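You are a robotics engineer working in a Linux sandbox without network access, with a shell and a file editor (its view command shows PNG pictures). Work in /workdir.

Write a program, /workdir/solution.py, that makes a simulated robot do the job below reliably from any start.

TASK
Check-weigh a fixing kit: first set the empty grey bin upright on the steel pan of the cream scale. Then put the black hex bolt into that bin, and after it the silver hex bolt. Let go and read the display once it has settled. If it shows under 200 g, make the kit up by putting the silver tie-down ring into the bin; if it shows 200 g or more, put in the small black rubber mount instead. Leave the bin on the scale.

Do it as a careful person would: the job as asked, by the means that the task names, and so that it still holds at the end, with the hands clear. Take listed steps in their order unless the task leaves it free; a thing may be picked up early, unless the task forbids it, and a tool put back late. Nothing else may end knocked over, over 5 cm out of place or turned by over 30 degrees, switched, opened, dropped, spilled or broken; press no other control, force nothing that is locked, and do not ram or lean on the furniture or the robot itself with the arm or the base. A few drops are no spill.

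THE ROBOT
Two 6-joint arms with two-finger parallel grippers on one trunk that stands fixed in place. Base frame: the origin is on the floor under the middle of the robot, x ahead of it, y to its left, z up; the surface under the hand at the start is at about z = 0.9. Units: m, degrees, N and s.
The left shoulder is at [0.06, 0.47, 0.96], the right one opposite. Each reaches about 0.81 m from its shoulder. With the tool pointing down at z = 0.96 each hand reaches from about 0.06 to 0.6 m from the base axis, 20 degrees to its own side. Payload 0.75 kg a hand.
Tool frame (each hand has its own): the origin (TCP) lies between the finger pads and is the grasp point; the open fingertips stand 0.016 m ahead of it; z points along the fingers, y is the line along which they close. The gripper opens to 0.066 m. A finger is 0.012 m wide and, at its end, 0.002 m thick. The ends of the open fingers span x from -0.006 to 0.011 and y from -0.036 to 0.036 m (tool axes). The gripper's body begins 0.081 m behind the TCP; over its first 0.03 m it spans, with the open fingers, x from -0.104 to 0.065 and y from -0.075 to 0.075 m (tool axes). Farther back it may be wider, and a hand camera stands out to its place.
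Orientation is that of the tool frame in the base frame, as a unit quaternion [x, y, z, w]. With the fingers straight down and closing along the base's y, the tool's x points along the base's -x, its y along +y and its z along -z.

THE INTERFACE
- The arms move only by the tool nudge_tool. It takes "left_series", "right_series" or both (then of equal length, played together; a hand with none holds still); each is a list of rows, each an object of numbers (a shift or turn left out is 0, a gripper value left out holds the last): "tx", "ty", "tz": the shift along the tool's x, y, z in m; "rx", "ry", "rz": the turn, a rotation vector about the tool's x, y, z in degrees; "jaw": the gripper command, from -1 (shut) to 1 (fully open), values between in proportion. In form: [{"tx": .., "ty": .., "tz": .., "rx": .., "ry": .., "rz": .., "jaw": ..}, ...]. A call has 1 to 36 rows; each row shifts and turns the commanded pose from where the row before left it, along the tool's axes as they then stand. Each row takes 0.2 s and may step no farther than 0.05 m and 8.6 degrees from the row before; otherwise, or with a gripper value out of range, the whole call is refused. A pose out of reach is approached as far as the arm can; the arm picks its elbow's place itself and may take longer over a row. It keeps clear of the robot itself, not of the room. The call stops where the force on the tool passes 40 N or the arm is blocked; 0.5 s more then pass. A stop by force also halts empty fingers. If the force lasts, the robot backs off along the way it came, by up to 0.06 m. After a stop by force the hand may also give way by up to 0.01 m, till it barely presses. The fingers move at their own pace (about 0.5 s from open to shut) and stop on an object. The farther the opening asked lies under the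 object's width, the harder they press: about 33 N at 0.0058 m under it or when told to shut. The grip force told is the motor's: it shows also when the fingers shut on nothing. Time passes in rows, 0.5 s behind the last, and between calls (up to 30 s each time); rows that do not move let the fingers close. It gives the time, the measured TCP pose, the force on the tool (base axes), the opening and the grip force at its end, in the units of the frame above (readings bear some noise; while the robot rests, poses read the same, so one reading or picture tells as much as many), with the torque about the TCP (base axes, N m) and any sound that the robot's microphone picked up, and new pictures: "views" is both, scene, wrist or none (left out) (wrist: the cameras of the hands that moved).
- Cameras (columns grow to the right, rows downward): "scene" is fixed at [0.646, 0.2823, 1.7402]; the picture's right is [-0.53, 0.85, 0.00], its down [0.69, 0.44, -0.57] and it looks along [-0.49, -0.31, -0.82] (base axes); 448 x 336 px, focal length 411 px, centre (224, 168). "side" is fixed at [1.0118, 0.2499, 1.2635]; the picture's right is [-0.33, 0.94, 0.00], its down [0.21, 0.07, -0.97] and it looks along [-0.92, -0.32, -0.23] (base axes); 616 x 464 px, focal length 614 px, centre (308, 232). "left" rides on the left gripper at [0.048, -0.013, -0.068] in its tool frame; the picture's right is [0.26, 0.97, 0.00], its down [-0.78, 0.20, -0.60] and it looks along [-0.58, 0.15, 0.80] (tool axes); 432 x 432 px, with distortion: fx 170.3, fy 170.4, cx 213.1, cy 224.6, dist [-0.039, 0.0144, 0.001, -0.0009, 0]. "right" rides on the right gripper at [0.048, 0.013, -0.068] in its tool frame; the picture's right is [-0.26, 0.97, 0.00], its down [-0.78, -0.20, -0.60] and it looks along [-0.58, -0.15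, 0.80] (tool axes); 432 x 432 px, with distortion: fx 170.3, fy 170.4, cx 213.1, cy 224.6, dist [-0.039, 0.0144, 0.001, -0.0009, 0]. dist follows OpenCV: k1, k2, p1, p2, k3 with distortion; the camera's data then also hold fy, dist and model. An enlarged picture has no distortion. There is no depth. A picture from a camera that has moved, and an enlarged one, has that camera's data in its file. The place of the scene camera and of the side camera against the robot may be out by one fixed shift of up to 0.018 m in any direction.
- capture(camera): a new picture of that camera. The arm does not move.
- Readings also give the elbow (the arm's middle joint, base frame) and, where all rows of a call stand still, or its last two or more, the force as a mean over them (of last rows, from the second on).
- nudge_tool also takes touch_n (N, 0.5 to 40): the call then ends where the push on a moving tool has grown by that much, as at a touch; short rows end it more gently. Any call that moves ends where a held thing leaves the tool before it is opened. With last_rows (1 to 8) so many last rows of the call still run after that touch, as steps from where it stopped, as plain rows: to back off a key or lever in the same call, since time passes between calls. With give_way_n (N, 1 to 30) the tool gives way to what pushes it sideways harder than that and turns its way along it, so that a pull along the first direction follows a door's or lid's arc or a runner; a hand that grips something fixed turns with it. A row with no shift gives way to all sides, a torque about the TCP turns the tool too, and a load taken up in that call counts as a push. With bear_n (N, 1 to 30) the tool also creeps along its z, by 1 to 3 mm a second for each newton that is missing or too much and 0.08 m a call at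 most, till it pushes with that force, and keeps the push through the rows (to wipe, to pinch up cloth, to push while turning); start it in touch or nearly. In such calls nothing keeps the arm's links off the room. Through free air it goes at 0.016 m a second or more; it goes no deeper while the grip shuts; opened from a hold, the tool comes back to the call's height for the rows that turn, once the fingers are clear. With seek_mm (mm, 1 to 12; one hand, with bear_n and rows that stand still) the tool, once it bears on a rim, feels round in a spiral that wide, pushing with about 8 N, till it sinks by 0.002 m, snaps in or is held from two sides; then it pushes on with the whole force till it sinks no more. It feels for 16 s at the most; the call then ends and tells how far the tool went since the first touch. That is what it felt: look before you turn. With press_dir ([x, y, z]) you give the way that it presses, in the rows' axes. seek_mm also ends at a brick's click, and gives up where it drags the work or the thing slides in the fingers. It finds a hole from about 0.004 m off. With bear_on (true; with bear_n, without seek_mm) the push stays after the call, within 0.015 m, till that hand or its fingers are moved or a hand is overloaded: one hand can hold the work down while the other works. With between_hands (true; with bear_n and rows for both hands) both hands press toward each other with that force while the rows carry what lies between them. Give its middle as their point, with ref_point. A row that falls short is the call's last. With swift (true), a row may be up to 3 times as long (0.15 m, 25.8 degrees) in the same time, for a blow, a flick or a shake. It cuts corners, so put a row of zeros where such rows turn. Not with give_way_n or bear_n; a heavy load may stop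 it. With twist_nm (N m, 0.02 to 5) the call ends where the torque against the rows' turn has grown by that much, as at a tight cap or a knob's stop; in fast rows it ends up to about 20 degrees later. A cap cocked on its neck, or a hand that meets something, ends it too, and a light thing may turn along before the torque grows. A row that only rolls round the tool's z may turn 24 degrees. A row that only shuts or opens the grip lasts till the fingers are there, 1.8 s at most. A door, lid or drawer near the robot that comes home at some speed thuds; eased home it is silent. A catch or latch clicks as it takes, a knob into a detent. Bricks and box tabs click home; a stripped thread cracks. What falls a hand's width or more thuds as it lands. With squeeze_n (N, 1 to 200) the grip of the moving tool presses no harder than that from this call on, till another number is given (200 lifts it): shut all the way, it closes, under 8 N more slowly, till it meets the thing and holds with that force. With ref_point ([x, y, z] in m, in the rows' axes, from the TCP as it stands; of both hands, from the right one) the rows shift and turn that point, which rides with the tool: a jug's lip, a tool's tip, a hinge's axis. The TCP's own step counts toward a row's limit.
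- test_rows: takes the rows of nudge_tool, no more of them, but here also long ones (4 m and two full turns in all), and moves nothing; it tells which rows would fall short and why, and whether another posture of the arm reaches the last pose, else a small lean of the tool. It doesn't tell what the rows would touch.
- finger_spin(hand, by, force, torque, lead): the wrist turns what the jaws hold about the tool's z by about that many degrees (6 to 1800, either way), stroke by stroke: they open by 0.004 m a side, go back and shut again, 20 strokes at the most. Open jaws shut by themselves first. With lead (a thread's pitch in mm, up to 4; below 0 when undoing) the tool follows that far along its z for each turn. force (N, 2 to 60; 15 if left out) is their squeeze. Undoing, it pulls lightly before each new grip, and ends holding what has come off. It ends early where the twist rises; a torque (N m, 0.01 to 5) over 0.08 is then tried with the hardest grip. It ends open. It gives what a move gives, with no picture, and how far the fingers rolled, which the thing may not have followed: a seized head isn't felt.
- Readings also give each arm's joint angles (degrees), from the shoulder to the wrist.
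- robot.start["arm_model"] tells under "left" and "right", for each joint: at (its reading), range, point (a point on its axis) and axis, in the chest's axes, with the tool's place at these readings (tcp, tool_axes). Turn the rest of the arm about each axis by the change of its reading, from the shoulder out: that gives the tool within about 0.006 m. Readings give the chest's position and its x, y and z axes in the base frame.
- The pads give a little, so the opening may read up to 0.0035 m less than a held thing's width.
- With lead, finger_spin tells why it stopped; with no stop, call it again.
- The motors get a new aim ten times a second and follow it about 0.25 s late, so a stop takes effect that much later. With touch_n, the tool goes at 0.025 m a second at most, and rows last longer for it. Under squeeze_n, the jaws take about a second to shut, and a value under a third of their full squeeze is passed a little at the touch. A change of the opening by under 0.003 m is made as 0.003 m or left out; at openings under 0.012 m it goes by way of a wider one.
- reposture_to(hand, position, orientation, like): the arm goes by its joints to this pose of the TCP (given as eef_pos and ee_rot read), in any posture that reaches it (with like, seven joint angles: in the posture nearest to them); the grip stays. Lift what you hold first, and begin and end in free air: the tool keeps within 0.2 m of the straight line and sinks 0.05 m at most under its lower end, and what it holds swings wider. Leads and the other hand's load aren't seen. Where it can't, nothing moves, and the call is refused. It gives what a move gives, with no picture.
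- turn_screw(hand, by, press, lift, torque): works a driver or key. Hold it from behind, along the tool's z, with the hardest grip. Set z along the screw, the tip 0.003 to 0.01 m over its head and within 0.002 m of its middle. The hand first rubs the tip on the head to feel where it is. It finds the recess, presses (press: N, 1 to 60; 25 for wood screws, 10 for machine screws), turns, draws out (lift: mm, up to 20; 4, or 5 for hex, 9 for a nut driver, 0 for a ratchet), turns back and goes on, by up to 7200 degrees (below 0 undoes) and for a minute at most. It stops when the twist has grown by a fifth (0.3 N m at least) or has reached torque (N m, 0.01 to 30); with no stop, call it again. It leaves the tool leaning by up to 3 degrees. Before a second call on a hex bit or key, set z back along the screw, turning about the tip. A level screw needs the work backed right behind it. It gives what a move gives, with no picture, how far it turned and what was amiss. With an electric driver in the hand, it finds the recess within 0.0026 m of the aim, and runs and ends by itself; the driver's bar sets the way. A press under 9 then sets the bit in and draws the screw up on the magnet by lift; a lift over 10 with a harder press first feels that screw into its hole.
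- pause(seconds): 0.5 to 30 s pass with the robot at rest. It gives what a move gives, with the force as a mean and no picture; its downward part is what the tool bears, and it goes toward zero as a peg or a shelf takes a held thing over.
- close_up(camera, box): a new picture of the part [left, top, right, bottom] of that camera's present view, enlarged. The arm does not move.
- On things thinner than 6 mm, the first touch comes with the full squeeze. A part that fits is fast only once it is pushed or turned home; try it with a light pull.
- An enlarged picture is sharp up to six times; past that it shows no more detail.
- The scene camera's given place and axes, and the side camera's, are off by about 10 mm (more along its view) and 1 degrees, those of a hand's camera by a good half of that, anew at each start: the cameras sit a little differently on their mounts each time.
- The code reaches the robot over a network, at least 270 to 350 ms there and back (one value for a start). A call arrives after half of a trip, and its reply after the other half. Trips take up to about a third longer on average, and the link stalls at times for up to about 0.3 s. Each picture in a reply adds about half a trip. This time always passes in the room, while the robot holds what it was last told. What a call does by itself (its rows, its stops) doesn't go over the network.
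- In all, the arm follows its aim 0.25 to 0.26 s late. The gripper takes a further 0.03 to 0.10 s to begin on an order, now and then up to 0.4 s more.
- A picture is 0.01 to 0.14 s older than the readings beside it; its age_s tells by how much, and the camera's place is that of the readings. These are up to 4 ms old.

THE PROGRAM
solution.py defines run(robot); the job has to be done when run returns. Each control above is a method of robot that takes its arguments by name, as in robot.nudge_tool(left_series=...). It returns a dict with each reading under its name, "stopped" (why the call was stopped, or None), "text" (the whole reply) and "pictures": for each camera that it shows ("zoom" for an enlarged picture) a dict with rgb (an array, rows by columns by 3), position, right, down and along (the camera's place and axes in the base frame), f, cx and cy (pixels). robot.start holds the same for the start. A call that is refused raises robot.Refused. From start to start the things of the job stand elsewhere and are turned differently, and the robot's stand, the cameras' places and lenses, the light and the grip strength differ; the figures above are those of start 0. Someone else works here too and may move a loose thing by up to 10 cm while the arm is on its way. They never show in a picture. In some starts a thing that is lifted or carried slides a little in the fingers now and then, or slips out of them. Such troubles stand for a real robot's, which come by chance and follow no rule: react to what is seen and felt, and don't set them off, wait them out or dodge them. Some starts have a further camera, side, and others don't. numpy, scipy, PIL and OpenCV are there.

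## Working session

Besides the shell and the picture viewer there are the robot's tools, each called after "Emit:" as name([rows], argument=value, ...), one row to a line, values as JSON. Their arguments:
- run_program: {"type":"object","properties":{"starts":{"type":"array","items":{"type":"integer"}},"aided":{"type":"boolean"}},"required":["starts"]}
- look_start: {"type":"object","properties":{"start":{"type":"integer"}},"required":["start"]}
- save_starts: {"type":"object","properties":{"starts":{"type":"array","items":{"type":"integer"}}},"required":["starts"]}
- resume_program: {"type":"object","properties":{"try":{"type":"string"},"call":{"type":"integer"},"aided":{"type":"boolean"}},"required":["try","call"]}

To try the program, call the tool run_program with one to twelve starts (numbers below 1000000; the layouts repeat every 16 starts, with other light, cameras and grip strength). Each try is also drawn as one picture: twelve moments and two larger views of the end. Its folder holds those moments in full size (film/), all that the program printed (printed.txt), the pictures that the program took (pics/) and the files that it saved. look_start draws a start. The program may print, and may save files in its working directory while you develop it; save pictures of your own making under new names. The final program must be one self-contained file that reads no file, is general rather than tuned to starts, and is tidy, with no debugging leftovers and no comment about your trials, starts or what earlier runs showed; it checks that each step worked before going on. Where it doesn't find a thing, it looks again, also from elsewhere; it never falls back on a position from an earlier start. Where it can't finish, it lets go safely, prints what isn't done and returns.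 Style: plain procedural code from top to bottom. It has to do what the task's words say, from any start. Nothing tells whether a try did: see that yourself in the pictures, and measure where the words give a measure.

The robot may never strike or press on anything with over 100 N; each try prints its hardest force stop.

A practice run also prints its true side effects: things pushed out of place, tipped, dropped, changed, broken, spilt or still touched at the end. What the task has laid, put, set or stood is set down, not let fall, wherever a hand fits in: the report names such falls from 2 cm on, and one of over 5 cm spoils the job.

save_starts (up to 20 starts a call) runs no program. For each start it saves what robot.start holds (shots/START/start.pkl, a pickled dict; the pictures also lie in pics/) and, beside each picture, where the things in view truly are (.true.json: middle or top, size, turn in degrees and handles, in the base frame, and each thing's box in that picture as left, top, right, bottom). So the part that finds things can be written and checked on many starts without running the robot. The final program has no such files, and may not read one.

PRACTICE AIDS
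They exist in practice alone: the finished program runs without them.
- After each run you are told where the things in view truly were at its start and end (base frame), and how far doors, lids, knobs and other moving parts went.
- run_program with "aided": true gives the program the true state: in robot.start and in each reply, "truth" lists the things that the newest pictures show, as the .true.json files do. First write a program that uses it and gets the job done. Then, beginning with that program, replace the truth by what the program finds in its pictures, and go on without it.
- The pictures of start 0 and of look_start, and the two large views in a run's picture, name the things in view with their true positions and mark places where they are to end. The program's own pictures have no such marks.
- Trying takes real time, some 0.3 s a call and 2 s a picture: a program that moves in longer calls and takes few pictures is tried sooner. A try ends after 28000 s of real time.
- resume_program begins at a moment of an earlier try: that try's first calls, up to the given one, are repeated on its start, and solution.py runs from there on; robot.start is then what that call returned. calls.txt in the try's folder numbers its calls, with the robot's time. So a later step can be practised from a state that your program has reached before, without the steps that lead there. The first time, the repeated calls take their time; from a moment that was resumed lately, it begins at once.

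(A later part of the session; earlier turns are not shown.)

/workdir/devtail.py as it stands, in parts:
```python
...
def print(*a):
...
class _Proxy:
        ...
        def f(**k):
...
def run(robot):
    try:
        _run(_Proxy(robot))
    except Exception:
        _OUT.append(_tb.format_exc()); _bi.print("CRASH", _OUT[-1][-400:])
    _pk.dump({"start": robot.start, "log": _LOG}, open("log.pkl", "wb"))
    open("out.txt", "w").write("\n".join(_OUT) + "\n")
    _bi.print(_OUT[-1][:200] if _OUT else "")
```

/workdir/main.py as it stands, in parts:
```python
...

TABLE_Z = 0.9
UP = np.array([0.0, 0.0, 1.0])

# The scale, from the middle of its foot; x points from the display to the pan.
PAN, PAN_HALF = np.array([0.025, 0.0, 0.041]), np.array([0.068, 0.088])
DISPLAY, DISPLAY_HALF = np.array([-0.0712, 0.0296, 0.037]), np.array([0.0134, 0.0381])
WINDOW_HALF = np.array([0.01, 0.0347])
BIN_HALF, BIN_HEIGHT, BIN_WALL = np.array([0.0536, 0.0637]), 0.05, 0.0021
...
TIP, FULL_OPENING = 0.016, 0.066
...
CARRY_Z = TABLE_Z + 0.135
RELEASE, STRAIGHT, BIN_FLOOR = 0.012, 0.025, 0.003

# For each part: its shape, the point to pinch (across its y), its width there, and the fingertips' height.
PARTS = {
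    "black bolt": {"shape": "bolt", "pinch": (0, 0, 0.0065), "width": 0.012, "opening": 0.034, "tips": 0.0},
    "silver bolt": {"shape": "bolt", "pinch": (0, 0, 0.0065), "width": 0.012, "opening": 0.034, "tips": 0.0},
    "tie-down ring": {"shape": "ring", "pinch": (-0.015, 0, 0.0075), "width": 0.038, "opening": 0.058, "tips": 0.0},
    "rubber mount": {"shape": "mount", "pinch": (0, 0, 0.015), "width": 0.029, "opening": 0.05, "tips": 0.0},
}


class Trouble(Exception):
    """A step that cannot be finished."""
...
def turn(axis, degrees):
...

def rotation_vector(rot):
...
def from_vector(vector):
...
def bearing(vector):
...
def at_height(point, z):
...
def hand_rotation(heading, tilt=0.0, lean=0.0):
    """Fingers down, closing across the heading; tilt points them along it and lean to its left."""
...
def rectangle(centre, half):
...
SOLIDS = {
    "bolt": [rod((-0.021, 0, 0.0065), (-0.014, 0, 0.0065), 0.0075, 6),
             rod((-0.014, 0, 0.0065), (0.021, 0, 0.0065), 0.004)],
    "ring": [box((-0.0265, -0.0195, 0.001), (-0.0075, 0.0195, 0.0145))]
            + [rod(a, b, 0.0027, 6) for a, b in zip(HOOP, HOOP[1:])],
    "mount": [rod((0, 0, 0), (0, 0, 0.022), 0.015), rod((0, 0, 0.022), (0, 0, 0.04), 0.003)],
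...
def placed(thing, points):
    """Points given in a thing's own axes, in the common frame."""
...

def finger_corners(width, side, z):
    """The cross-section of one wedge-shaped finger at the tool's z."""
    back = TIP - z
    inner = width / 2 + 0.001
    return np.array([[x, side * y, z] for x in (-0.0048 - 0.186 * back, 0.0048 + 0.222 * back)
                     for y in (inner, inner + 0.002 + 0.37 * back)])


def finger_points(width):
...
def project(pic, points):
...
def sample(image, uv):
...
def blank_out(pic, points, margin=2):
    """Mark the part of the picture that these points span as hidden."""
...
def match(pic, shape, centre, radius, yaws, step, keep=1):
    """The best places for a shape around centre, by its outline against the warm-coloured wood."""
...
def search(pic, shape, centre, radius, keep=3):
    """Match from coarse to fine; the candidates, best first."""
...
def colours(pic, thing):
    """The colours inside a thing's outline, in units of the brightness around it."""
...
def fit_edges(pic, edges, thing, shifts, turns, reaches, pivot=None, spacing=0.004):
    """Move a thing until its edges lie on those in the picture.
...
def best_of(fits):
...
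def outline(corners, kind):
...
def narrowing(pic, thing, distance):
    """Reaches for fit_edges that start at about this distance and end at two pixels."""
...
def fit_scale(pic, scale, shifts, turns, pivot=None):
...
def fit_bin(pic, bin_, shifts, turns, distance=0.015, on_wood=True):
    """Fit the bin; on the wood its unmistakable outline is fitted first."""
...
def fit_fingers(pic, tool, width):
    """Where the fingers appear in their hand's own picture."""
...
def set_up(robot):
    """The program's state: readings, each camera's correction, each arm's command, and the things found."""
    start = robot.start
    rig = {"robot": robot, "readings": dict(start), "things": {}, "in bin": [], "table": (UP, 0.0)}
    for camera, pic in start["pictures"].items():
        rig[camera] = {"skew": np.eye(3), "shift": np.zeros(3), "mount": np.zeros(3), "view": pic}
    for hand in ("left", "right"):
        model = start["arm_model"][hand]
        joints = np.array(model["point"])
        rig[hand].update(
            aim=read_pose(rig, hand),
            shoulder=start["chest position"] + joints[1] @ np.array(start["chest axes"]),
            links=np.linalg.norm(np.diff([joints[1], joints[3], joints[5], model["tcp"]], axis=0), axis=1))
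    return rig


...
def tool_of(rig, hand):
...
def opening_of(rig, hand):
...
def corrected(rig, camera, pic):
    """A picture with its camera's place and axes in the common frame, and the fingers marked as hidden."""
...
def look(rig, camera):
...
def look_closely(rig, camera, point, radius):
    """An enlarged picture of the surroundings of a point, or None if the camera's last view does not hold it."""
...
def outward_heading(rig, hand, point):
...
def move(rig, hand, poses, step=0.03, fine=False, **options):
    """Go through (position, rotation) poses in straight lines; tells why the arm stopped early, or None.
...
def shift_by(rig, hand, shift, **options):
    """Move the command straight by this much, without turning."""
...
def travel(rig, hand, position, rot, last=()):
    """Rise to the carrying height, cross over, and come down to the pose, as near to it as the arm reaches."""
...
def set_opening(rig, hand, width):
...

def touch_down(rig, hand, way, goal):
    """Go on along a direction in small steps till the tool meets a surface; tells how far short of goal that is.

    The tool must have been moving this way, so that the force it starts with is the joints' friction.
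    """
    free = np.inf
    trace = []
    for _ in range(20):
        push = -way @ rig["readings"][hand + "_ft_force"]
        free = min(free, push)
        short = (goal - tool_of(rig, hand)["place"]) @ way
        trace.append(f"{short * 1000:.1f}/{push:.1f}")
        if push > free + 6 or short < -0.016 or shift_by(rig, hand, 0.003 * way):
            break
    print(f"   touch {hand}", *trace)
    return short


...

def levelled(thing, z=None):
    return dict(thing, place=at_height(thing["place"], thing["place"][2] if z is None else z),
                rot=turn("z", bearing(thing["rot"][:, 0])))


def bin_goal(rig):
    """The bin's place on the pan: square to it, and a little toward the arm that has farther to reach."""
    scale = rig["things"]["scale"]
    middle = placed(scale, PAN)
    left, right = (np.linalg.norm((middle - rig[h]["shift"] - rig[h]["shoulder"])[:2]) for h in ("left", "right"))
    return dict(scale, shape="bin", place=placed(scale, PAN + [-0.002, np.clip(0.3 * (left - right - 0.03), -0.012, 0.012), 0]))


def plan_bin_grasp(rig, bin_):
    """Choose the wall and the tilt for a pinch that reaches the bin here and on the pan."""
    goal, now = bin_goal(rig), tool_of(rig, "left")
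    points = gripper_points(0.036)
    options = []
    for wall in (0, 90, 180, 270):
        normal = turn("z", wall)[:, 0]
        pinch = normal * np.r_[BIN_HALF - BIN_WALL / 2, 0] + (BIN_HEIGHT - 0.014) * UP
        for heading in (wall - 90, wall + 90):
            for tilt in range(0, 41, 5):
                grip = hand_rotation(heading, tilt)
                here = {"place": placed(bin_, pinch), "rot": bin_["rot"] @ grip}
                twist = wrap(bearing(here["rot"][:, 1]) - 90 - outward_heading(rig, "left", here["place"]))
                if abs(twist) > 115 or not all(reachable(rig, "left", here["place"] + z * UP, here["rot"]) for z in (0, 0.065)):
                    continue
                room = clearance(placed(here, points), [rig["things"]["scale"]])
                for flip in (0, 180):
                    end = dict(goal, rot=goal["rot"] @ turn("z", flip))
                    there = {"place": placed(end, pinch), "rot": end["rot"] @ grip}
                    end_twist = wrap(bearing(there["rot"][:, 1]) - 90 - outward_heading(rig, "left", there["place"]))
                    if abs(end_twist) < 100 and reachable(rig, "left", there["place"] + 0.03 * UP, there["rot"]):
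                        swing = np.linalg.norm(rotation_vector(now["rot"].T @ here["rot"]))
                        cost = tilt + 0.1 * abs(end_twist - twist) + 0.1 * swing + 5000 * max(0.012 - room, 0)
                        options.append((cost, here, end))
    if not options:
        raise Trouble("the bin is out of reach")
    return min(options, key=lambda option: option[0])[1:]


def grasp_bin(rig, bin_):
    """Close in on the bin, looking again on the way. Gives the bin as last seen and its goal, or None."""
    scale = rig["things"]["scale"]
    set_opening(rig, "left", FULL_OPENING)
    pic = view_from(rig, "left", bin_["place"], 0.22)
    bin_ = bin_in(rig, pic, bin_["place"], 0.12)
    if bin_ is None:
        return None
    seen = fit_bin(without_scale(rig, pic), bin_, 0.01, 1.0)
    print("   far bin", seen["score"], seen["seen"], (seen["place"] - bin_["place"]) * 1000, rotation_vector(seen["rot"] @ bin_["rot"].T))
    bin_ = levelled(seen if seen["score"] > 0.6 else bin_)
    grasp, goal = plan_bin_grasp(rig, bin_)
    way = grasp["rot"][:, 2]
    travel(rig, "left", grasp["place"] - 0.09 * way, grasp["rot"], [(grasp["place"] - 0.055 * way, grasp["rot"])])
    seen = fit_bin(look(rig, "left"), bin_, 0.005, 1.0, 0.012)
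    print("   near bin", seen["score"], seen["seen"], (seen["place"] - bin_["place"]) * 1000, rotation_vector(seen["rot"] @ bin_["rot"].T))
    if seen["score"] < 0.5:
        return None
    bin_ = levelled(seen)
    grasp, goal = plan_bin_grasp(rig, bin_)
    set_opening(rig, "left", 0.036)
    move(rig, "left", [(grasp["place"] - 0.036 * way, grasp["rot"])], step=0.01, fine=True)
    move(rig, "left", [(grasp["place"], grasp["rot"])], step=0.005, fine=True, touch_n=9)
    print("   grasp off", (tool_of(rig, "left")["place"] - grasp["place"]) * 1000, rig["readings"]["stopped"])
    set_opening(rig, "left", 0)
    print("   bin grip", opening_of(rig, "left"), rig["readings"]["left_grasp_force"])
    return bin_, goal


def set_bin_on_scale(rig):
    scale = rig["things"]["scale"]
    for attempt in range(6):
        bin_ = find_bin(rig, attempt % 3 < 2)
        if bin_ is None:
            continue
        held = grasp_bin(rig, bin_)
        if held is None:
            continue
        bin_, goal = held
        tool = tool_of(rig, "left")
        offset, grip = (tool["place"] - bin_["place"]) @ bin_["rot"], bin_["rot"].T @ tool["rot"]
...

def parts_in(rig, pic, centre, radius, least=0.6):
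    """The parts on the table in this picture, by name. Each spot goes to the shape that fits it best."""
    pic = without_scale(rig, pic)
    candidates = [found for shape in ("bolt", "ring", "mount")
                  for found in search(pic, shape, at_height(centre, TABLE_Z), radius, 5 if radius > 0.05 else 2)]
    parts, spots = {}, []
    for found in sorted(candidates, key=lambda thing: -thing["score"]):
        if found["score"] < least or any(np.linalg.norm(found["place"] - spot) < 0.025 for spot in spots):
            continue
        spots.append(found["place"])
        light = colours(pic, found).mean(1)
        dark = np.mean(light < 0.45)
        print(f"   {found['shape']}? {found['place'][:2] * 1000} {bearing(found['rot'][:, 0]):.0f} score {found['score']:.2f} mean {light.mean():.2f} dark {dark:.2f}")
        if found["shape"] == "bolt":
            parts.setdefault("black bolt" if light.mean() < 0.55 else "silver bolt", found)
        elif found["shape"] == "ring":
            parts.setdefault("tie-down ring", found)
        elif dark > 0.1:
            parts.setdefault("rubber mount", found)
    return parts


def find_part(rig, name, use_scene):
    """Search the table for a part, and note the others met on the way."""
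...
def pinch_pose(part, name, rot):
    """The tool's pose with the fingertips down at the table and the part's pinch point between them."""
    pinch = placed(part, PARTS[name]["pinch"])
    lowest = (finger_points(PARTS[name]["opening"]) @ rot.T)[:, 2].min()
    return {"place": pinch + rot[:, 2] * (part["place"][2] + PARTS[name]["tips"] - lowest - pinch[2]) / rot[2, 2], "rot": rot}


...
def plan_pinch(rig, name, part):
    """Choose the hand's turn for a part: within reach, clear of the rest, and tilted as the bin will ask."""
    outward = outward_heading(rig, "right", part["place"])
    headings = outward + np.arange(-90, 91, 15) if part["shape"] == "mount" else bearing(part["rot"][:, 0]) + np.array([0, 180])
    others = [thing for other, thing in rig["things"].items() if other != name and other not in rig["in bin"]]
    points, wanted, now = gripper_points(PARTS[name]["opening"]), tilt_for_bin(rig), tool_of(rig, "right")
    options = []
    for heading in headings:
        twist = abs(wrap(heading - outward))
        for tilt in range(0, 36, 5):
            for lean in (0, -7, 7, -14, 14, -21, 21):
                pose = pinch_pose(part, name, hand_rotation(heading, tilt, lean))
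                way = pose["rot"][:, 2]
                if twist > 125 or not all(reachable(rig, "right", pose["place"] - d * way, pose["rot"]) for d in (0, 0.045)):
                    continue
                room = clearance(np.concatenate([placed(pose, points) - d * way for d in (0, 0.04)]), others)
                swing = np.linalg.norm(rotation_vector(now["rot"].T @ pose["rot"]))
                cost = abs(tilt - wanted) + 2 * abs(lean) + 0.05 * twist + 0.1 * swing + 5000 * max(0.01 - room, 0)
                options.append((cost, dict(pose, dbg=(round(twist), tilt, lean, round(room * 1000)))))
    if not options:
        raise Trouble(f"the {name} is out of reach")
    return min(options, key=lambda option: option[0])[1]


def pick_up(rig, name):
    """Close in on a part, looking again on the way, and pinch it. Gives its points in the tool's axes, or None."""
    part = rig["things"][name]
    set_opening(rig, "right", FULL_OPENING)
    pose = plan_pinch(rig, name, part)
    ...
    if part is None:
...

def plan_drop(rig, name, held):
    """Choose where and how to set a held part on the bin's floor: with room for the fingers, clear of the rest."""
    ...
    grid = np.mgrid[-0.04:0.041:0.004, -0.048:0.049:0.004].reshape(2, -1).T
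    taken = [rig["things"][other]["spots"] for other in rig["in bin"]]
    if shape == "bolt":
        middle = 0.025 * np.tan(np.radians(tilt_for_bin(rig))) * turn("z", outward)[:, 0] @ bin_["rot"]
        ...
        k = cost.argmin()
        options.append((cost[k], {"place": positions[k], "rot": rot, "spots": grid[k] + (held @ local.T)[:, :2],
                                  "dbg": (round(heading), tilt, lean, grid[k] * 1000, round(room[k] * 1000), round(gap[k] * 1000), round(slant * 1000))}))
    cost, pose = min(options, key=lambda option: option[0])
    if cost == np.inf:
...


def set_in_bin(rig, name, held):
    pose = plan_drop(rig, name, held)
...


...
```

```bash
cd /workdir && python - <<'EOF'
import re
s=open('main.py').read()

# ---- constants
s=s.replace('''# For each part: its shape, the point to pinch (across its y), its width there, and the fingertips' height.
PARTS = {
    "black bolt": {"shape": "bolt", "pinch": (0, 0, 0.0065), "width": 0.012, "opening": 0.034, "tips": 0.0},
    "silver bolt": {"shape": "bolt", "pinch": (0, 0, 0.0065), "width": 0.012, "opening": 0.034, "tips": 0.0},
    "tie-down ring": {"shape": "ring", "pinch": (-0.015, 0, 0.0075), "width": 0.038, "opening": 0.058, "tips": 0.0},
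    "rubber mount": {"shape": "mount", "pinch": (0, 0, 0.015), "width": 0.029, "opening": 0.05, "tips": 0.0},
}
''','''# For each part: its shape, the point to pinch (across its y), its width there, and the opening to come with.
PARTS = {
    "black bolt": {"shape": "bolt", "pinch": (0, 0, 0.0065), "width": 0.012, "opening": 0.034},
    "silver bolt": {"shape": "bolt", "pinch": (0, 0, 0.0065), "width": 0.012, "opening": 0.034},
    "tie-down ring": {"shape": "ring", "pinch": (-0.015, 0, 0.0075), "width": 0.038, "opening": 0.058},
    "rubber mount": {"shape": "mount", "pinch": (0, 0, 0.015), "width": 0.029, "opening": 0.05},
}

# The display's digits, about a millimetre to a mark.
FONT = """
..#####+. ..+###+.. .+#####+. .+#####+. ....+##+. .#######+ ..#####+. +#######+ .+#####+. .+#####+.
.+##+###+ .+####+.. +###+###+ +###+###+ ...+###+. +###+++++ .+##+###+ +#######+ .###++##+ +###+###.
.##+..##+ +#++##+.. +##+..##+ +##..+##+ ...####+. +##+..... +##+..++. ......##+ +##+..+#+ +##..+##+
+##...+#+ ...+##+.. ......##+ ......##+ ..+#+##+. +##...... +##...... .....+#+. +##...+#+ +#+...+#+
+##...+#+ ...+##+.. .....+##+ .....+##+ .+##.+#+. +######+. +#+++#+.. ....+##+. .##+++##+ +#+...+#+
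+##...+## ...+##+.. ....+##+. ...###+.. .##+.+#+. +#######+ +#######+ ....##+.. ..+####+. +##+.+###
+##...+## ...+##+.. ...+##+.. ...+###+. +#+..+#+. ++++..##+ +##+.+##+ ...+##+.. .+##+###+ .#######+
+##...+#+ ...+##+.. ..+##+... ......##+ ##+++###+ ......+## +##...+#+ ...##+... +##...+## ..+++++#+
+##...+#+ ...+##+.. .+##+.... .++...+#+ ######### ......+## +##...+#+ ..+##+... +##...+## ......+#+
.##+..##+ ...+##+.. +##+..... +##...##+ +++++###+ +##...+#+ +##+..##+ ..+##.... +##...+## +#+..+##+
.+######. +#######+ +#######+ +#######+ .....+#+. +#######+ .+######+ ..+##.... +###++##+ +######+.
..+####.. +######## +######## .+#####+. .....+#+. .+#####+. ..+####+. ..+#+.... .+#####+. .+####+..
"""
''')
s=s.replace('''TABLE_Z = 0.9
''','''TABLE_Z = 0.9
LIMIT_G, LEAST_G = 200, 5
''')

head=s[:s.index('def touch_down(')]
tail='''def holds(rig, hand):
    return rig["readings"][hand + "_grasp_force"] > 5 and opening_of(rig, hand) > 0.001


def touch_down(rig, hand, way, goal):
    """Go on along a direction in small steps till the tool meets a surface; tells how far short of goal that is.

    The tool must have been moving this way, so that the force it starts with is the joints' friction.
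    """
    free = np.inf
    trace = []  # dbg
    for _ in range(20):
        push = -way @ rig["readings"][hand + "_ft_force"]
        free = min(free, push)
        short = (goal - tool_of(rig, hand)["place"]) @ way
        trace.append(f"{short * 1000:.1f}/{push:.1f}")  # dbg
        if push > free + 6 or short < -0.016 or shift_by(rig, hand, 0.003 * way):
            break
    print(f"   touch {hand}", *trace)  # dbg
    return short


def withdraw(rig, hand, distance=0.06):
    shift_by(rig, hand, -distance * tool_of(rig, hand)["rot"][:, 2], step=0.015)


def pinch(rig, hand, width):
    """Shut the fingers. If they do not stop on something of about this width, open them again and withdraw."""
    rig[hand]["pinched at"], opening = tool_of(rig, hand), opening_of(rig, hand)
    set_opening(rig, hand, 0)
    print("   grip", hand, opening_of(rig, hand), rig["readings"][hand + "_grasp_force"])  # dbg
    if holds(rig, hand) and abs(opening_of(rig, hand) - width) < 0.006:
        return True
    set_opening(rig, hand, opening)
    withdraw(rig, hand)
    return False


def set_down(rig, hand, pose, ease, spread):
    """Lower what the hand holds toward a pose till it stands, take the push off, and open by spread."""
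    if move(rig, hand, [(pose["place"] + 0.008 * UP, pose["rot"])], step=0.006, fine=True):
        return False
    short = touch_down(rig, hand, -UP, pose["place"])
    print("   set off", (tool_of(rig, hand)["place"] - pose["place"]) * 1000)  # dbg
    if short > 0.025 or not holds(rig, hand):
        return False
    shift_by(rig, hand, ease * UP, step=0.006)
    print("   eased", (tool_of(rig, hand)["place"] - pose["place"]) * 1000)  # dbg
    set_opening(rig, hand, opening_of(rig, hand) + spread)
    return True


def put_back(rig, hand):
    """If the hand still holds a thing, set it down where it was taken."""
    if holds(rig, hand):
        print("   PUT BACK", hand)  # dbg
        pose = rig[hand]["pinched at"]
        travel(rig, hand, pose["place"] + 0.025 * UP, pose["rot"])
        if not set_down(rig, hand, pose, 0.006, 0.02):
            touch_down(rig, hand, -UP, pose["place"])
            set_opening(rig, hand, opening_of(rig, hand) + 0.02)
        withdraw(rig, hand)


def park(rig, hand):
    side = 1 if hand == "left" else -1
    travel(rig, hand, rig[hand]["shoulder"] + [0.17, -side * 0.12, 0.17], hand_rotation(-side * 20))


def view_from(rig, hand, point, height, swing=0.0):
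    """Bring a hand's camera to this height over the point and look at it, clear of the fingers."""
    heading = outward_heading(rig, hand, point) + swing
    rot = hand_rotation(heading, 20)
    position = point + turn("z", heading) @ [0.068 - 0.5 * height, 0, height - 0.048]
    travel(rig, hand, position, rot)
    return look(rig, hand)


# ---------------------------------------------------------------- calibration

def align(rig, camera, seen):
    """Correct a camera so that the scale, as it saw it, comes to lie where the common frame has it."""
    scale, state = rig["things"]["scale"], rig[camera]
    pivot = state["view"]["position"] + state["shift"] if camera == "scene" else tool_of(rig, camera)["place"]
    swing = scale["rot"] @ seen["rot"].T
    state["shift"] = state["shift"] + scale["place"] + swing @ (pivot - seen["place"]) - pivot
    state["skew"] = swing @ state["skew"]
    print(f"   {camera}: shift {state['shift'] * 1000} skew {rotation_vector(state['skew'])} mount {state['mount'] * 1000} {seen['score']:.2f} {seen['seen']:.2f}")  # dbg


def find_table_edge(rig, camera):
    """Note where the wood ends on the robot's side of the scale, which stands square to that edge."""
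    scale = rig["things"]["scale"]
    pic = corrected(rig, camera, rig[camera]["view"])
    xs, ys = np.mgrid[-0.14:-0.4:-0.002, -0.3:0.3:0.01]
    rgb = sample(pic["rgb"], project(pic, placed(scale, np.dstack([xs, ys, 0 * xs]))))
    warmth = np.median(rgb[..., 0] - rgb[..., 2], 1)
    edge = xs[warmth > 0.5 * np.percentile(warmth, 95), 0].min(initial=xs.max())
    rig["table"] = (scale["rot"][:, 0], scale["place"] @ scale["rot"][:, 0] + edge + 0.004)
    print("   table edge", edge)  # dbg


def find_scale(rig):
    """Tie the common frame to the scale, as the scene camera or, failing that, a hand's camera finds it."""
    ahead = np.array([0.4, 0, TABLE_Z])
    for camera in ("scene", "scene", "right", "left"):
        fixed = camera == "scene"
        pic = look(rig, camera) if fixed else view_from(rig, camera, ahead, 0.3)
        for rough in search(pic, "scale", ahead, 0.3):
            seen = fit_scale(look_closely(rig, camera, rough["place"], 0.13) or pic, rough, 0.015, 1.0 if fixed else 4.0)
            if seen["score"] > 0.75 and seen["seen"] > 0.6:
                rig["things"]["scale"] = levelled(seen, TABLE_Z)
                align(rig, camera, seen)
                find_table_edge(rig, camera)
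                return
        if not fixed:
            park(rig, camera)
    raise Trouble("the scale was not found")


def calibrate_hand(rig, hand):
    """Find the hand's fingers and the scale in its camera's picture, and correct its readings by them."""
    scale = rig["things"]["scale"]
    park(rig, "left" if hand == "right" else "right")
    fingers_found = False
    for height, swing in ((0.26, 0), (0.24, 25), (0.28, -25), (0.22, 0), (0.3, 10)):
        pic = view_from(rig, hand, scale["place"], height, swing)
        tool = tool_of(rig, hand)
        if not fingers_found:
            fingers = fit_fingers(dict(pic, clear=np.ones_like(pic["clear"])), tool, opening_of(rig, hand))
            print("   fingers", fingers["score"])  # dbg
            if fingers["score"] < 0.7:
                continue
            fingers_found = True
            rig[hand]["mount"] = (tool["place"] - fingers["place"]) @ tool["rot"]
            pic = corrected(rig, hand, rig[hand]["view"])
        fits, yaws = [], bearing(scale["rot"][:, 0]) + np.arange(-12, 13, 4)
        for rough in match(pic, "scale", scale["place"], 0.09, yaws, 0.004):
            ray = rough["place"] - pic["position"]
            for tip in (from_vector([x, y, 0]) for x in (0, -5, 5) for y in (0, -5, 5)):
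                guess = dict(rough, place=pic["position"] + ray * ray[2] / (ray @ tip[:, 2]), rot=tip @ rough["rot"])
                fits.append(fit_scale(pic, guess, np.array([0.03, 0.03, 0.008]), 5.0, tool["place"]))
        seen = best_of(fits)
        print("   scale", [round(float(f["score"]), 2) for f in fits])  # dbg
        if seen["score"] > 0.9 and seen["seen"] > 0.7:
            align(rig, hand, seen)
            return
    raise Trouble(f"the {hand} hand's camera did not find the scale")


# ---------------------------------------------------------------- looking at the table and the scale

def without_scale(rig, pic):
    """The picture with the scale hidden, and the bin too if it stands on it."""
    pic = dict(pic)
    blank_out(pic, placed(rig["things"]["scale"], np.concatenate(SOLIDS["scale"])))
    if "bin" in rig["things"]:
        blank_out(pic, placed(rig["things"]["bin"], SOLIDS["bin"][0]), 4)
    return pic


def survey(rig, hand, use_scene):
    """Pictures of a hand's side of the table, each with the middle and the radius of the area to search in it."""
    side = 1 if hand == "left" else -1
    centre = rig["things"]["scale"]["place"] + [-0.02, 0.26 * side, 0]
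    park(rig, "left" if hand == "right" else "right")
    park(rig, hand)
    set_opening(rig, hand, FULL_OPENING)
    if use_scene:
        look(rig, "scene")
        for offset in (0, 0.12, -0.2):
            point = centre + [0, offset * side, 0]
            pic = look_closely(rig, "scene", point, 0.17)
            if pic is not None:
                yield pic, point, 0.22
    for x, y, swing in ((0, -0.07, 0), (0, 0.09, 0), (0.08, -0.1, 30), (0.08, 0.1, -30), (-0.08, -0.2, 0), (0, 0.24, 0)):
        point = centre + [x, y * side, 0]
        yield view_from(rig, hand, point, 0.22, swing * side), point, 0.15


def scale_views(rig):
    """The right hand's pictures of the pan and the display, from several sides."""
    point = placed(rig["things"]["scale"], PAN - [0.04, 0, 0])
    for height, swing in ((0.2, 0), (0.22, -25), (0.18, 20), (0.25, -45)):
        yield view_from(rig, "right", point, height, swing)


def find_bin_on_pan(rig):
    """Note where the bin stands on the pan; tells whether it was seen there."""
    expected = rig["things"].pop("bin", None) or bin_goal(rig)
    for pic in scale_views(rig):
        fits = [fit_bin(pic, dict(expected, place=expected["place"] + [x, y, 0]),
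                        np.array([0.008, 0.008, 0.003]), np.array([1, 1, 4]), 0.01, on_wood=False)
                for x, y in product(np.linspace(-0.026, 0.026, 5), repeat=2)]
        seen = best_of(fit for fit in fits if fit["seen"] > 0.6)
        print("   on pan", sorted({round(float(f["score"]), 2) for f in fits})[::-1][:5], (seen.get("place", 0) - expected["place"]) * 1000, rotation_vector(seen.get("rot", np.eye(3)) @ expected["rot"].T))  # dbg
        if seen["score"] > 0.68:
            rig["things"]["bin"] = levelled(seen, expected["place"][2])
            return True
    return False


def number_in(pic, scale):
    """The number on the display in this picture, or None."""
    window = dict(scale, place=placed(scale, DISPLAY))
    edges = outline(rectangle(0 * UP, WINDOW_HALF), (-1, 0))
    seen = best_of(fit_edges(pic, edges, dict(window, place=window["place"] + [x, 0, 0]), 0.006, 1.0,
                             narrowing(pic, window, 0.008), spacing=0.002) for x in (0, -0.006, 0.006))
    print("   window", seen["score"], seen["seen"], (seen["place"] - window["place"]) * 1000)  # dbg
    if seen["score"] < 0.8 or seen["seen"] < 0.9:
        return None
    down, right = np.mgrid[-18:12, -66:67] * 0.0005
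    light = sample(pic["rgb"], project(pic, placed(seen, np.dstack([-down, -right, 0 * down])))).mean(2)
    ink = 1 - light / np.maximum(ndimage.grey_closing(light, (15, 15)), 1)
    marks = np.array([[".+#".find(mark) for mark in row] for row in FONT.strip().splitlines()], np.float32)
    glyphs = [cv2.resize(marks[:, 10 * digit:10 * digit + 9], None, fx=2, fy=2) for digit in range(10)]
    scores = np.array([cv2.matchTemplate(ink, glyph, cv2.TM_CCOEFF_NORMED).max(0) for glyph in glyphs])
    # The text is centred, so each count of digits has columns of its own. Ink before the first is a digit missed.
    for count in (4, 3, 2, 1):
        columns = np.round(41 + 19.4 * (np.arange(count) - (count - 1) / 2)).astype(int)
        slots = np.array([scores[:, column - 3:column + 4].max(1) for column in columns])
        if slots.max(1).min() > 0.7 and np.percentile(ink[:, 3:columns[0] - 3], 97) < 0.4 * ink.max():
            print("   digits", slots.argmax(1), np.round(slots.max(1) * 100), np.percentile(ink[:, 3:columns[0] - 3], 97) / ink.max())  # dbg
            return int("".join(map(str, slots.argmax(1))))
    return None


def read_display(rig):
    """The weight in g, once two readings a second apart agree."""
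    scale = rig["things"]["scale"]
    for view in scale_views(rig):
        last = None
        for _ in range(5):
            weight = number_in(look_closely(rig, "right", placed(scale, DISPLAY), 0.05) or view, scale)
            if weight is None:
                break
            if weight == last:
                return weight
            last = weight
            rig["robot"].pause(seconds=1.0)
    raise Trouble("the display could not be read")


# ---------------------------------------------------------------- the bin

def bin_in(rig, pic, centre, radius):
    """The grey bin on the table in this picture, or None."""
    pic = without_scale(rig, pic)
    for found in search(pic, "bin", at_height(centre, TABLE_Z), radius, 5):
        inside = colours(pic, found)
        grey = np.mean((np.ptp(inside, axis=1) < 0.2) & (0.3 < inside.mean(1)) & (inside.mean(1) < 1.3))
        print(f"   bin? {found['place'][:2] * 1000} rough {found['score']:.2f} grey {grey:.2f} light {np.median(inside):.2f}")  # dbg
        if found["score"] > 0.65 and grey > 0.7:
            return found
    return None


def find_bin(rig, use_scene):
    """Search the table for the bin and measure it from above with the left hand's camera; None if it is not seen."""
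    for pic, centre, radius in survey(rig, "left", use_scene):
        rough = bin_in(rig, pic, centre, radius)
        if rough is None:
            continue
        pic = view_from(rig, "left", rough["place"], 0.22)
        bin_ = bin_in(rig, pic, rough["place"], 0.12)
        if bin_ is None:
            return None
        seen = fit_bin(without_scale(rig, pic), bin_, 0.01, 1.0)
        print("   far bin", seen["score"], seen["seen"], (seen["place"] - bin_["place"]) * 1000, rotation_vector(seen["rot"] @ bin_["rot"].T))  # dbg
        return levelled(seen if seen["score"] > 0.6 else bin_)
    return None


'''
a=s.index('def bin_goal('); b=s.index('def grasp_bin(')
tail+=s[a:b]
tail+='''def grasp_bin(rig, bin_):
    """Close in on the bin, look again, and pinch a wall. Gives the bin as last seen and its goal, or None."""
    grasp, goal = plan_bin_grasp(rig, bin_)
    set_opening(rig, "left", FULL_OPENING)
    if travel(rig, "left", *backed_off(grasp, 0.09), [backed_off(grasp, 0.055)]):
        return None
    seen = fit_bin(look(rig, "left"), bin_, 0.005, 1.0, 0.012, on_wood=bin_["place"][2] < TABLE_Z + PAN[2] / 2)
    print("   near bin", seen["score"], seen["seen"], (seen["place"] - bin_["place"]) * 1000, rotation_vector(seen["rot"] @ bin_["rot"].T))  # dbg
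    if seen["score"] < 0.55:
        return None
    bin_ = levelled(seen)
    grasp, goal = plan_bin_grasp(rig, bin_)
    set_opening(rig, "left", 0.036)
    if not move(rig, "left", [backed_off(grasp, 0.036)], step=0.01, fine=True):
        move(rig, "left", [backed_off(grasp, 0)], step=0.005, fine=True, touch_n=9)
    print("   grasp off", (tool_of(rig, "left")["place"] - grasp["place"]) * 1000, rig["readings"]["stopped"])  # dbg
    if np.linalg.norm(tool_of(rig, "left")["place"] - grasp["place"]) > 0.01:
        withdraw(rig, "left")
        return None
    return (bin_, goal) if pinch(rig, "left", BIN_WALL) else None


def carry_bin(rig, bin_, goal):
    """Lift the pinched bin, keep it level on the way to its goal, and set it down there."""
    tool = tool_of(rig, "left")
    offset, grip = (tool["place"] - bin_["place"]) @ bin_["rot"], bin_["rot"].T @ tool["rot"]
    swing = rotation_vector(goal["rot"] @ bin_["rot"].T)
    path = [{"place": at_height(bin_["place"] + share * (goal["place"] - bin_["place"]), goal["place"][2] + 0.03),
             "rot": from_vector(share * swing) @ bin_["rot"]} for share in np.linspace(0, 1, 5)]
    stopped = (move(rig, "left", [(placed(pose, offset), pose["rot"] @ grip) for pose in path], step=0.02)
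               or shift_by(rig, "left", -0.014 * UP, step=0.006))
    print("   carried", stopped, opening_of(rig, "left"))  # dbg
    if not stopped and set_down(rig, "left", {"place": placed(goal, offset), "rot": goal["rot"] @ grip}, 0.003, 0.022):
        withdraw(rig, "left")
    elif holds(rig, "left"):
        put_back(rig, "left")
    else:
        set_opening(rig, "left", 0.024)
        withdraw(rig, "left")


def set_bin_on_scale(rig):
    """Move the bin until it is seen to stand wholly on the pan; gives its weight."""
    scale = rig["things"]["scale"]
    for attempt in range(7):
        on_pan = "bin" in rig["things"]
        bin_ = rig["things"]["bin"] if on_pan else find_bin(rig, attempt % 3 < 2)
        held = bin_ and grasp_bin(rig, bin_)
        if held:
            carry_bin(rig, *held)
            rig["things"]["bin"] = held[1]
        if held or on_pan:
            park(rig, "left")
            if find_bin_on_pan(rig):
                feet = (placed(rig["things"]["bin"], SOLIDS["bin"][0][:4]) - placed(scale, PAN)) @ scale["rot"]
                print("   pan margins", (PAN_HALF - np.abs(feet[:, :2]).max(0)) * 1000)  # dbg
                weight = read_display(rig)
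                if (np.abs(feet[:, :2]) < PAN_HALF).all() and weight > LEAST_G:
                    return weight
                if weight <= LEAST_G:
                    del rig["things"]["bin"]
            park(rig, "right")
    raise Trouble("the bin could not be set on the pan")


# ---------------------------------------------------------------- the parts

'''
a=s.index('def parts_in('); b=s.index('def pick_up(')
part=s[a:b]
part=part.replace('''dark {dark:.2f}")\n''','''dark {dark:.2f}")  # dbg\n''')
part=part.replace('''                options.append((cost, dict(pose, dbg=(round(twist), tilt, lean, round(room * 1000)))))
''','''                pose["dbg"] = (round(twist), tilt, lean, round(room * 1000))  # dbg
                options.append((cost, pose))
''')
part=part.replace('''    pinch = placed(part, PARTS[name]["pinch"])
    lowest = (finger_points(PARTS[name]["opening"]) @ rot.T)[:, 2].min()
    return {"place": pinch + rot[:, 2] * (part["place"][2] + PARTS[name]["tips"] - lowest - pinch[2]) / rot[2, 2], "rot": rot}
''','''    point = placed(part, PARTS[name]["pinch"])
    lowest = (finger_points(PARTS[name]["opening"]) @ rot.T)[:, 2].min()
    return {"place": point + rot[:, 2] * (part["place"][2] - lowest - point[2]) / rot[2, 2], "rot": rot}
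''')
tail+=part
tail+='''def pick_up(rig, name, part):
    """Close in on a part, looking again on the way, and lift it. Gives its points in the tool's axes, or None."""
    pose = plan_pinch(rig, name, part)
    if travel(rig, "right", *backed_off(pose, 0.12), [backed_off(pose, 0.085)]):
        return None
    part = parts_in(rig, look(rig, "right"), part["place"], 0.04).get(name)
    if part is None:
        return None
    pose = plan_pinch(rig, name, part)
    set_opening(rig, "right", PARTS[name]["opening"])
    if move(rig, "right", [backed_off(pose, 0.065), backed_off(pose, 0.045)], step=0.012):
        return None
    part = parts_in(rig, look(rig, "right"), part["place"], 0.02).get(name)
    if part is None:
        return None
    pose = plan_pinch(rig, name, part)
    way = pose["rot"][:, 2]
    stopped = move(rig, "right", [backed_off(pose, 0.03), backed_off(pose, 0.008)], step=0.008, fine=True)
    print("   plan", pose["dbg"], "off", (tool_of(rig, "right")["place"] - pose["place"]) @ pose["rot"] * 1000)  # dbg
    if stopped or touch_down(rig, "right", way, pose["place"]) > 0.01:
        withdraw(rig, "right")
        return None
    print("   off", (tool_of(rig, "right")["place"] - pose["place"]) @ pose["rot"] * 1000)  # dbg
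    shift_by(rig, "right", -0.002 * way)
    if not pinch(rig, "right", PARTS[name]["width"]):
        return None
    if shift_by(rig, "right", 0.025 * UP - 0.02 * way, step=0.012) or not holds(rig, "right"):
        return None
    print("   lifted", opening_of(rig, "right"))  # dbg
    return (placed(part, np.concatenate(SOLIDS[part["shape"]])) - pose["place"]) @ pose["rot"]


'''
a=s.index('def plan_drop('); b=s.index('def set_in_bin(')
part=s[a:b]
part=part.replace('''        options.append((cost[k], {"place": positions[k], "rot": rot, "spots": grid[k] + (held @ local.T)[:, :2],
                                  "dbg": (round(heading), tilt, lean, grid[k] * 1000, round(room[k] * 1000), round(gap[k] * 1000), round(slant * 1000))}))
''','''        options.append((cost[k], {"place": positions[k], "rot": rot, "spots": grid[k] + (held @ local.T)[:, :2]}))
        options[-1][1]["dbg"] = (round(heading), tilt, lean, grid[k] * 1000, round(room[k] * 1000), round(gap[k] * 1000), round(slant * 1000))  # dbg
''')
part=part.replace('''    taken = [rig["things"][other]["spots"] for other in rig["in bin"]]
''','''    taken = list(rig["in bin"].values())
''')
tail+=part
tail+='''def bin_in_place(rig):
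    """Whether the right hand's camera sees the bin where it is thought to be."""
    bin_ = rig["things"]["bin"]
    seen = fit_bin(look(rig, "right"), bin_, np.array([0.005, 0.005, 0.003]), np.array([1, 1, 2]), 0.006, on_wood=False)
    print("   hover", seen["score"], seen["seen"], (seen["place"] - bin_["place"]) * 1000, rotation_vector(seen["rot"] @ bin_["rot"].T))  # dbg
    return seen["score"] > 0.55 and np.linalg.norm((seen["place"] - bin_["place"])[:2]) < 0.007


def set_in_bin(rig, name, held):
    """Carry a held part over the bin and set it on the floor. Gives the spots it covers there, or None."""
    for measured_anew in (False, True):
        pose = plan_drop(rig, name, held)
        above = dict(pose, place=pose["place"] + STRAIGHT * UP)
        entry = (CARRY_Z - above["place"][2]) / -pose["rot"][2, 2]
        stopped = travel(rig, "right", *backed_off(above, entry))
        print("   drop", pose["dbg"], stopped, opening_of(rig, "right"))  # dbg
        if stopped or not holds(rig, "right"):
            return None
        if measured_anew or bin_in_place(rig):
            break
        if not find_bin_on_pan(rig):
            raise Trouble("the bin is no longer on the pan")
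    stopped = (shift_by(rig, "right", 0.02 * pose["rot"][:, 2], step=0.01)
               or move(rig, "right", [backed_off(above, 0)], step=0.01, fine=True))
    if not stopped:
        set_down(rig, "right", pose, 0.012, RELEASE)
    above["place"] = above["place"] + 0.008 * UP
    move(rig, "right", [backed_off(above, 0), backed_off(above, entry)], step=0.012)
    return None if holds(rig, "right") else pose["spots"]


def add_part(rig, name, weight):
    """Put a part into the bin, whose weight so far is given; gives the new weight, whose rise shows that it is in."""
    print(name)  # dbg
    for attempt in range(7):
        part = find_part(rig, name, attempt % 3 < 2)
        held = part and pick_up(rig, name, part)
        spots = None if held is None else set_in_bin(rig, name, held)
        put_back(rig, "right")
        if held is None:
            continue
        set_opening(rig, "right", FULL_OPENING)
        if not find_bin_on_pan(rig):
            raise Trouble("the bin is no longer on the pan")
        now = read_display(rig)
        if now > weight + LEAST_G:
            rig["in bin"][name] = np.zeros((1, 2)) if spots is None else spots
            return now
    raise Trouble(f"the {name} could not be put into the bin")


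# ---------------------------------------------------------------- the job

def run(robot):
    rig = set_up(robot)
    to_do = ["the bin on the scale", "the black bolt", "the silver bolt", "the ring or the mount"]
    try:
        park(rig, "left")
        park(rig, "right")
        find_scale(rig)
        calibrate_hand(rig, "right")
        calibrate_hand(rig, "left")
        weight = set_bin_on_scale(rig)
        to_do.pop(0)
        for name in ("black bolt", "silver bolt"):
            weight = add_part(rig, name, weight)
            to_do.pop(0)
        name = "tie-down ring" if weight < LIMIT_G else "rubber mount"
        print(f"With both bolts the display shows {weight} g, so the {name} goes in.")
        print(f"The kit is made up and weighs {add_part(rig, name, weight)} g.")
    except (Trouble, robot.Refused) as trouble:
        print(f"Stopped: {trouble}. Not done: {', '.join(to_do)}.")
    for hand in ("right", "left"):
        put_back(rig, hand)
        park(rig, hand)
'''
head=head.replace('''def finger_corners(''','''def levelled(thing, z=None):
    return dict(thing, place=at_height(thing["place"], thing["place"][2] if z is None else z),
                rot=turn("z", bearing(thing["rot"][:, 0])))


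def backed_off(pose, distance):
    """A tool's position and rotation, this far back along its fingers."""
    return pose["place"] - distance * pose["rot"][:, 2], pose["rot"]


def finger_corners(''',1)
head=head.replace('"in bin": [],','"in bin": {},')
s=head+tail
s=s.replace('''                pinch = normal''','''                XX''')
s=s.replace('''        pinch = normal * np.r_''','''        point = normal * np.r_''').replace('placed(bin_, pinch)','placed(bin_, point)').replace('placed(end, pinch)','placed(end, point)')
open('main.py','w').write(s)
EOF
python -c "import main" && grep -n "print" main.py | grep -v "# dbg"; python -m pyflakes main.py 2>&1 | head; sed -i 's/    _bi.print(_OUT\[-1\]\[:200\] if _OUT else "")/    _bi.print(_OUT[-1][:200] if _OUT else "", "|", " ".join(l.split("]")[0][1:]+":"+("slip" if "left the tool" in l else "stop") for l in _OUT if "STOP" in l))/' devtail.py; cat main.py devtail.py > solution.py
```

```text
1155:        print(f"With both bolts the display shows {weight} g, so the {name} goes in.")
1156:        print(f"The kit is made up and weighs {add_part(rig, name, weight)} g.")
1158:        print(f"Stopped: {trouble}. Not done: {', '.join(to_do)}.")
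python3.13: No module named pyflakes
```

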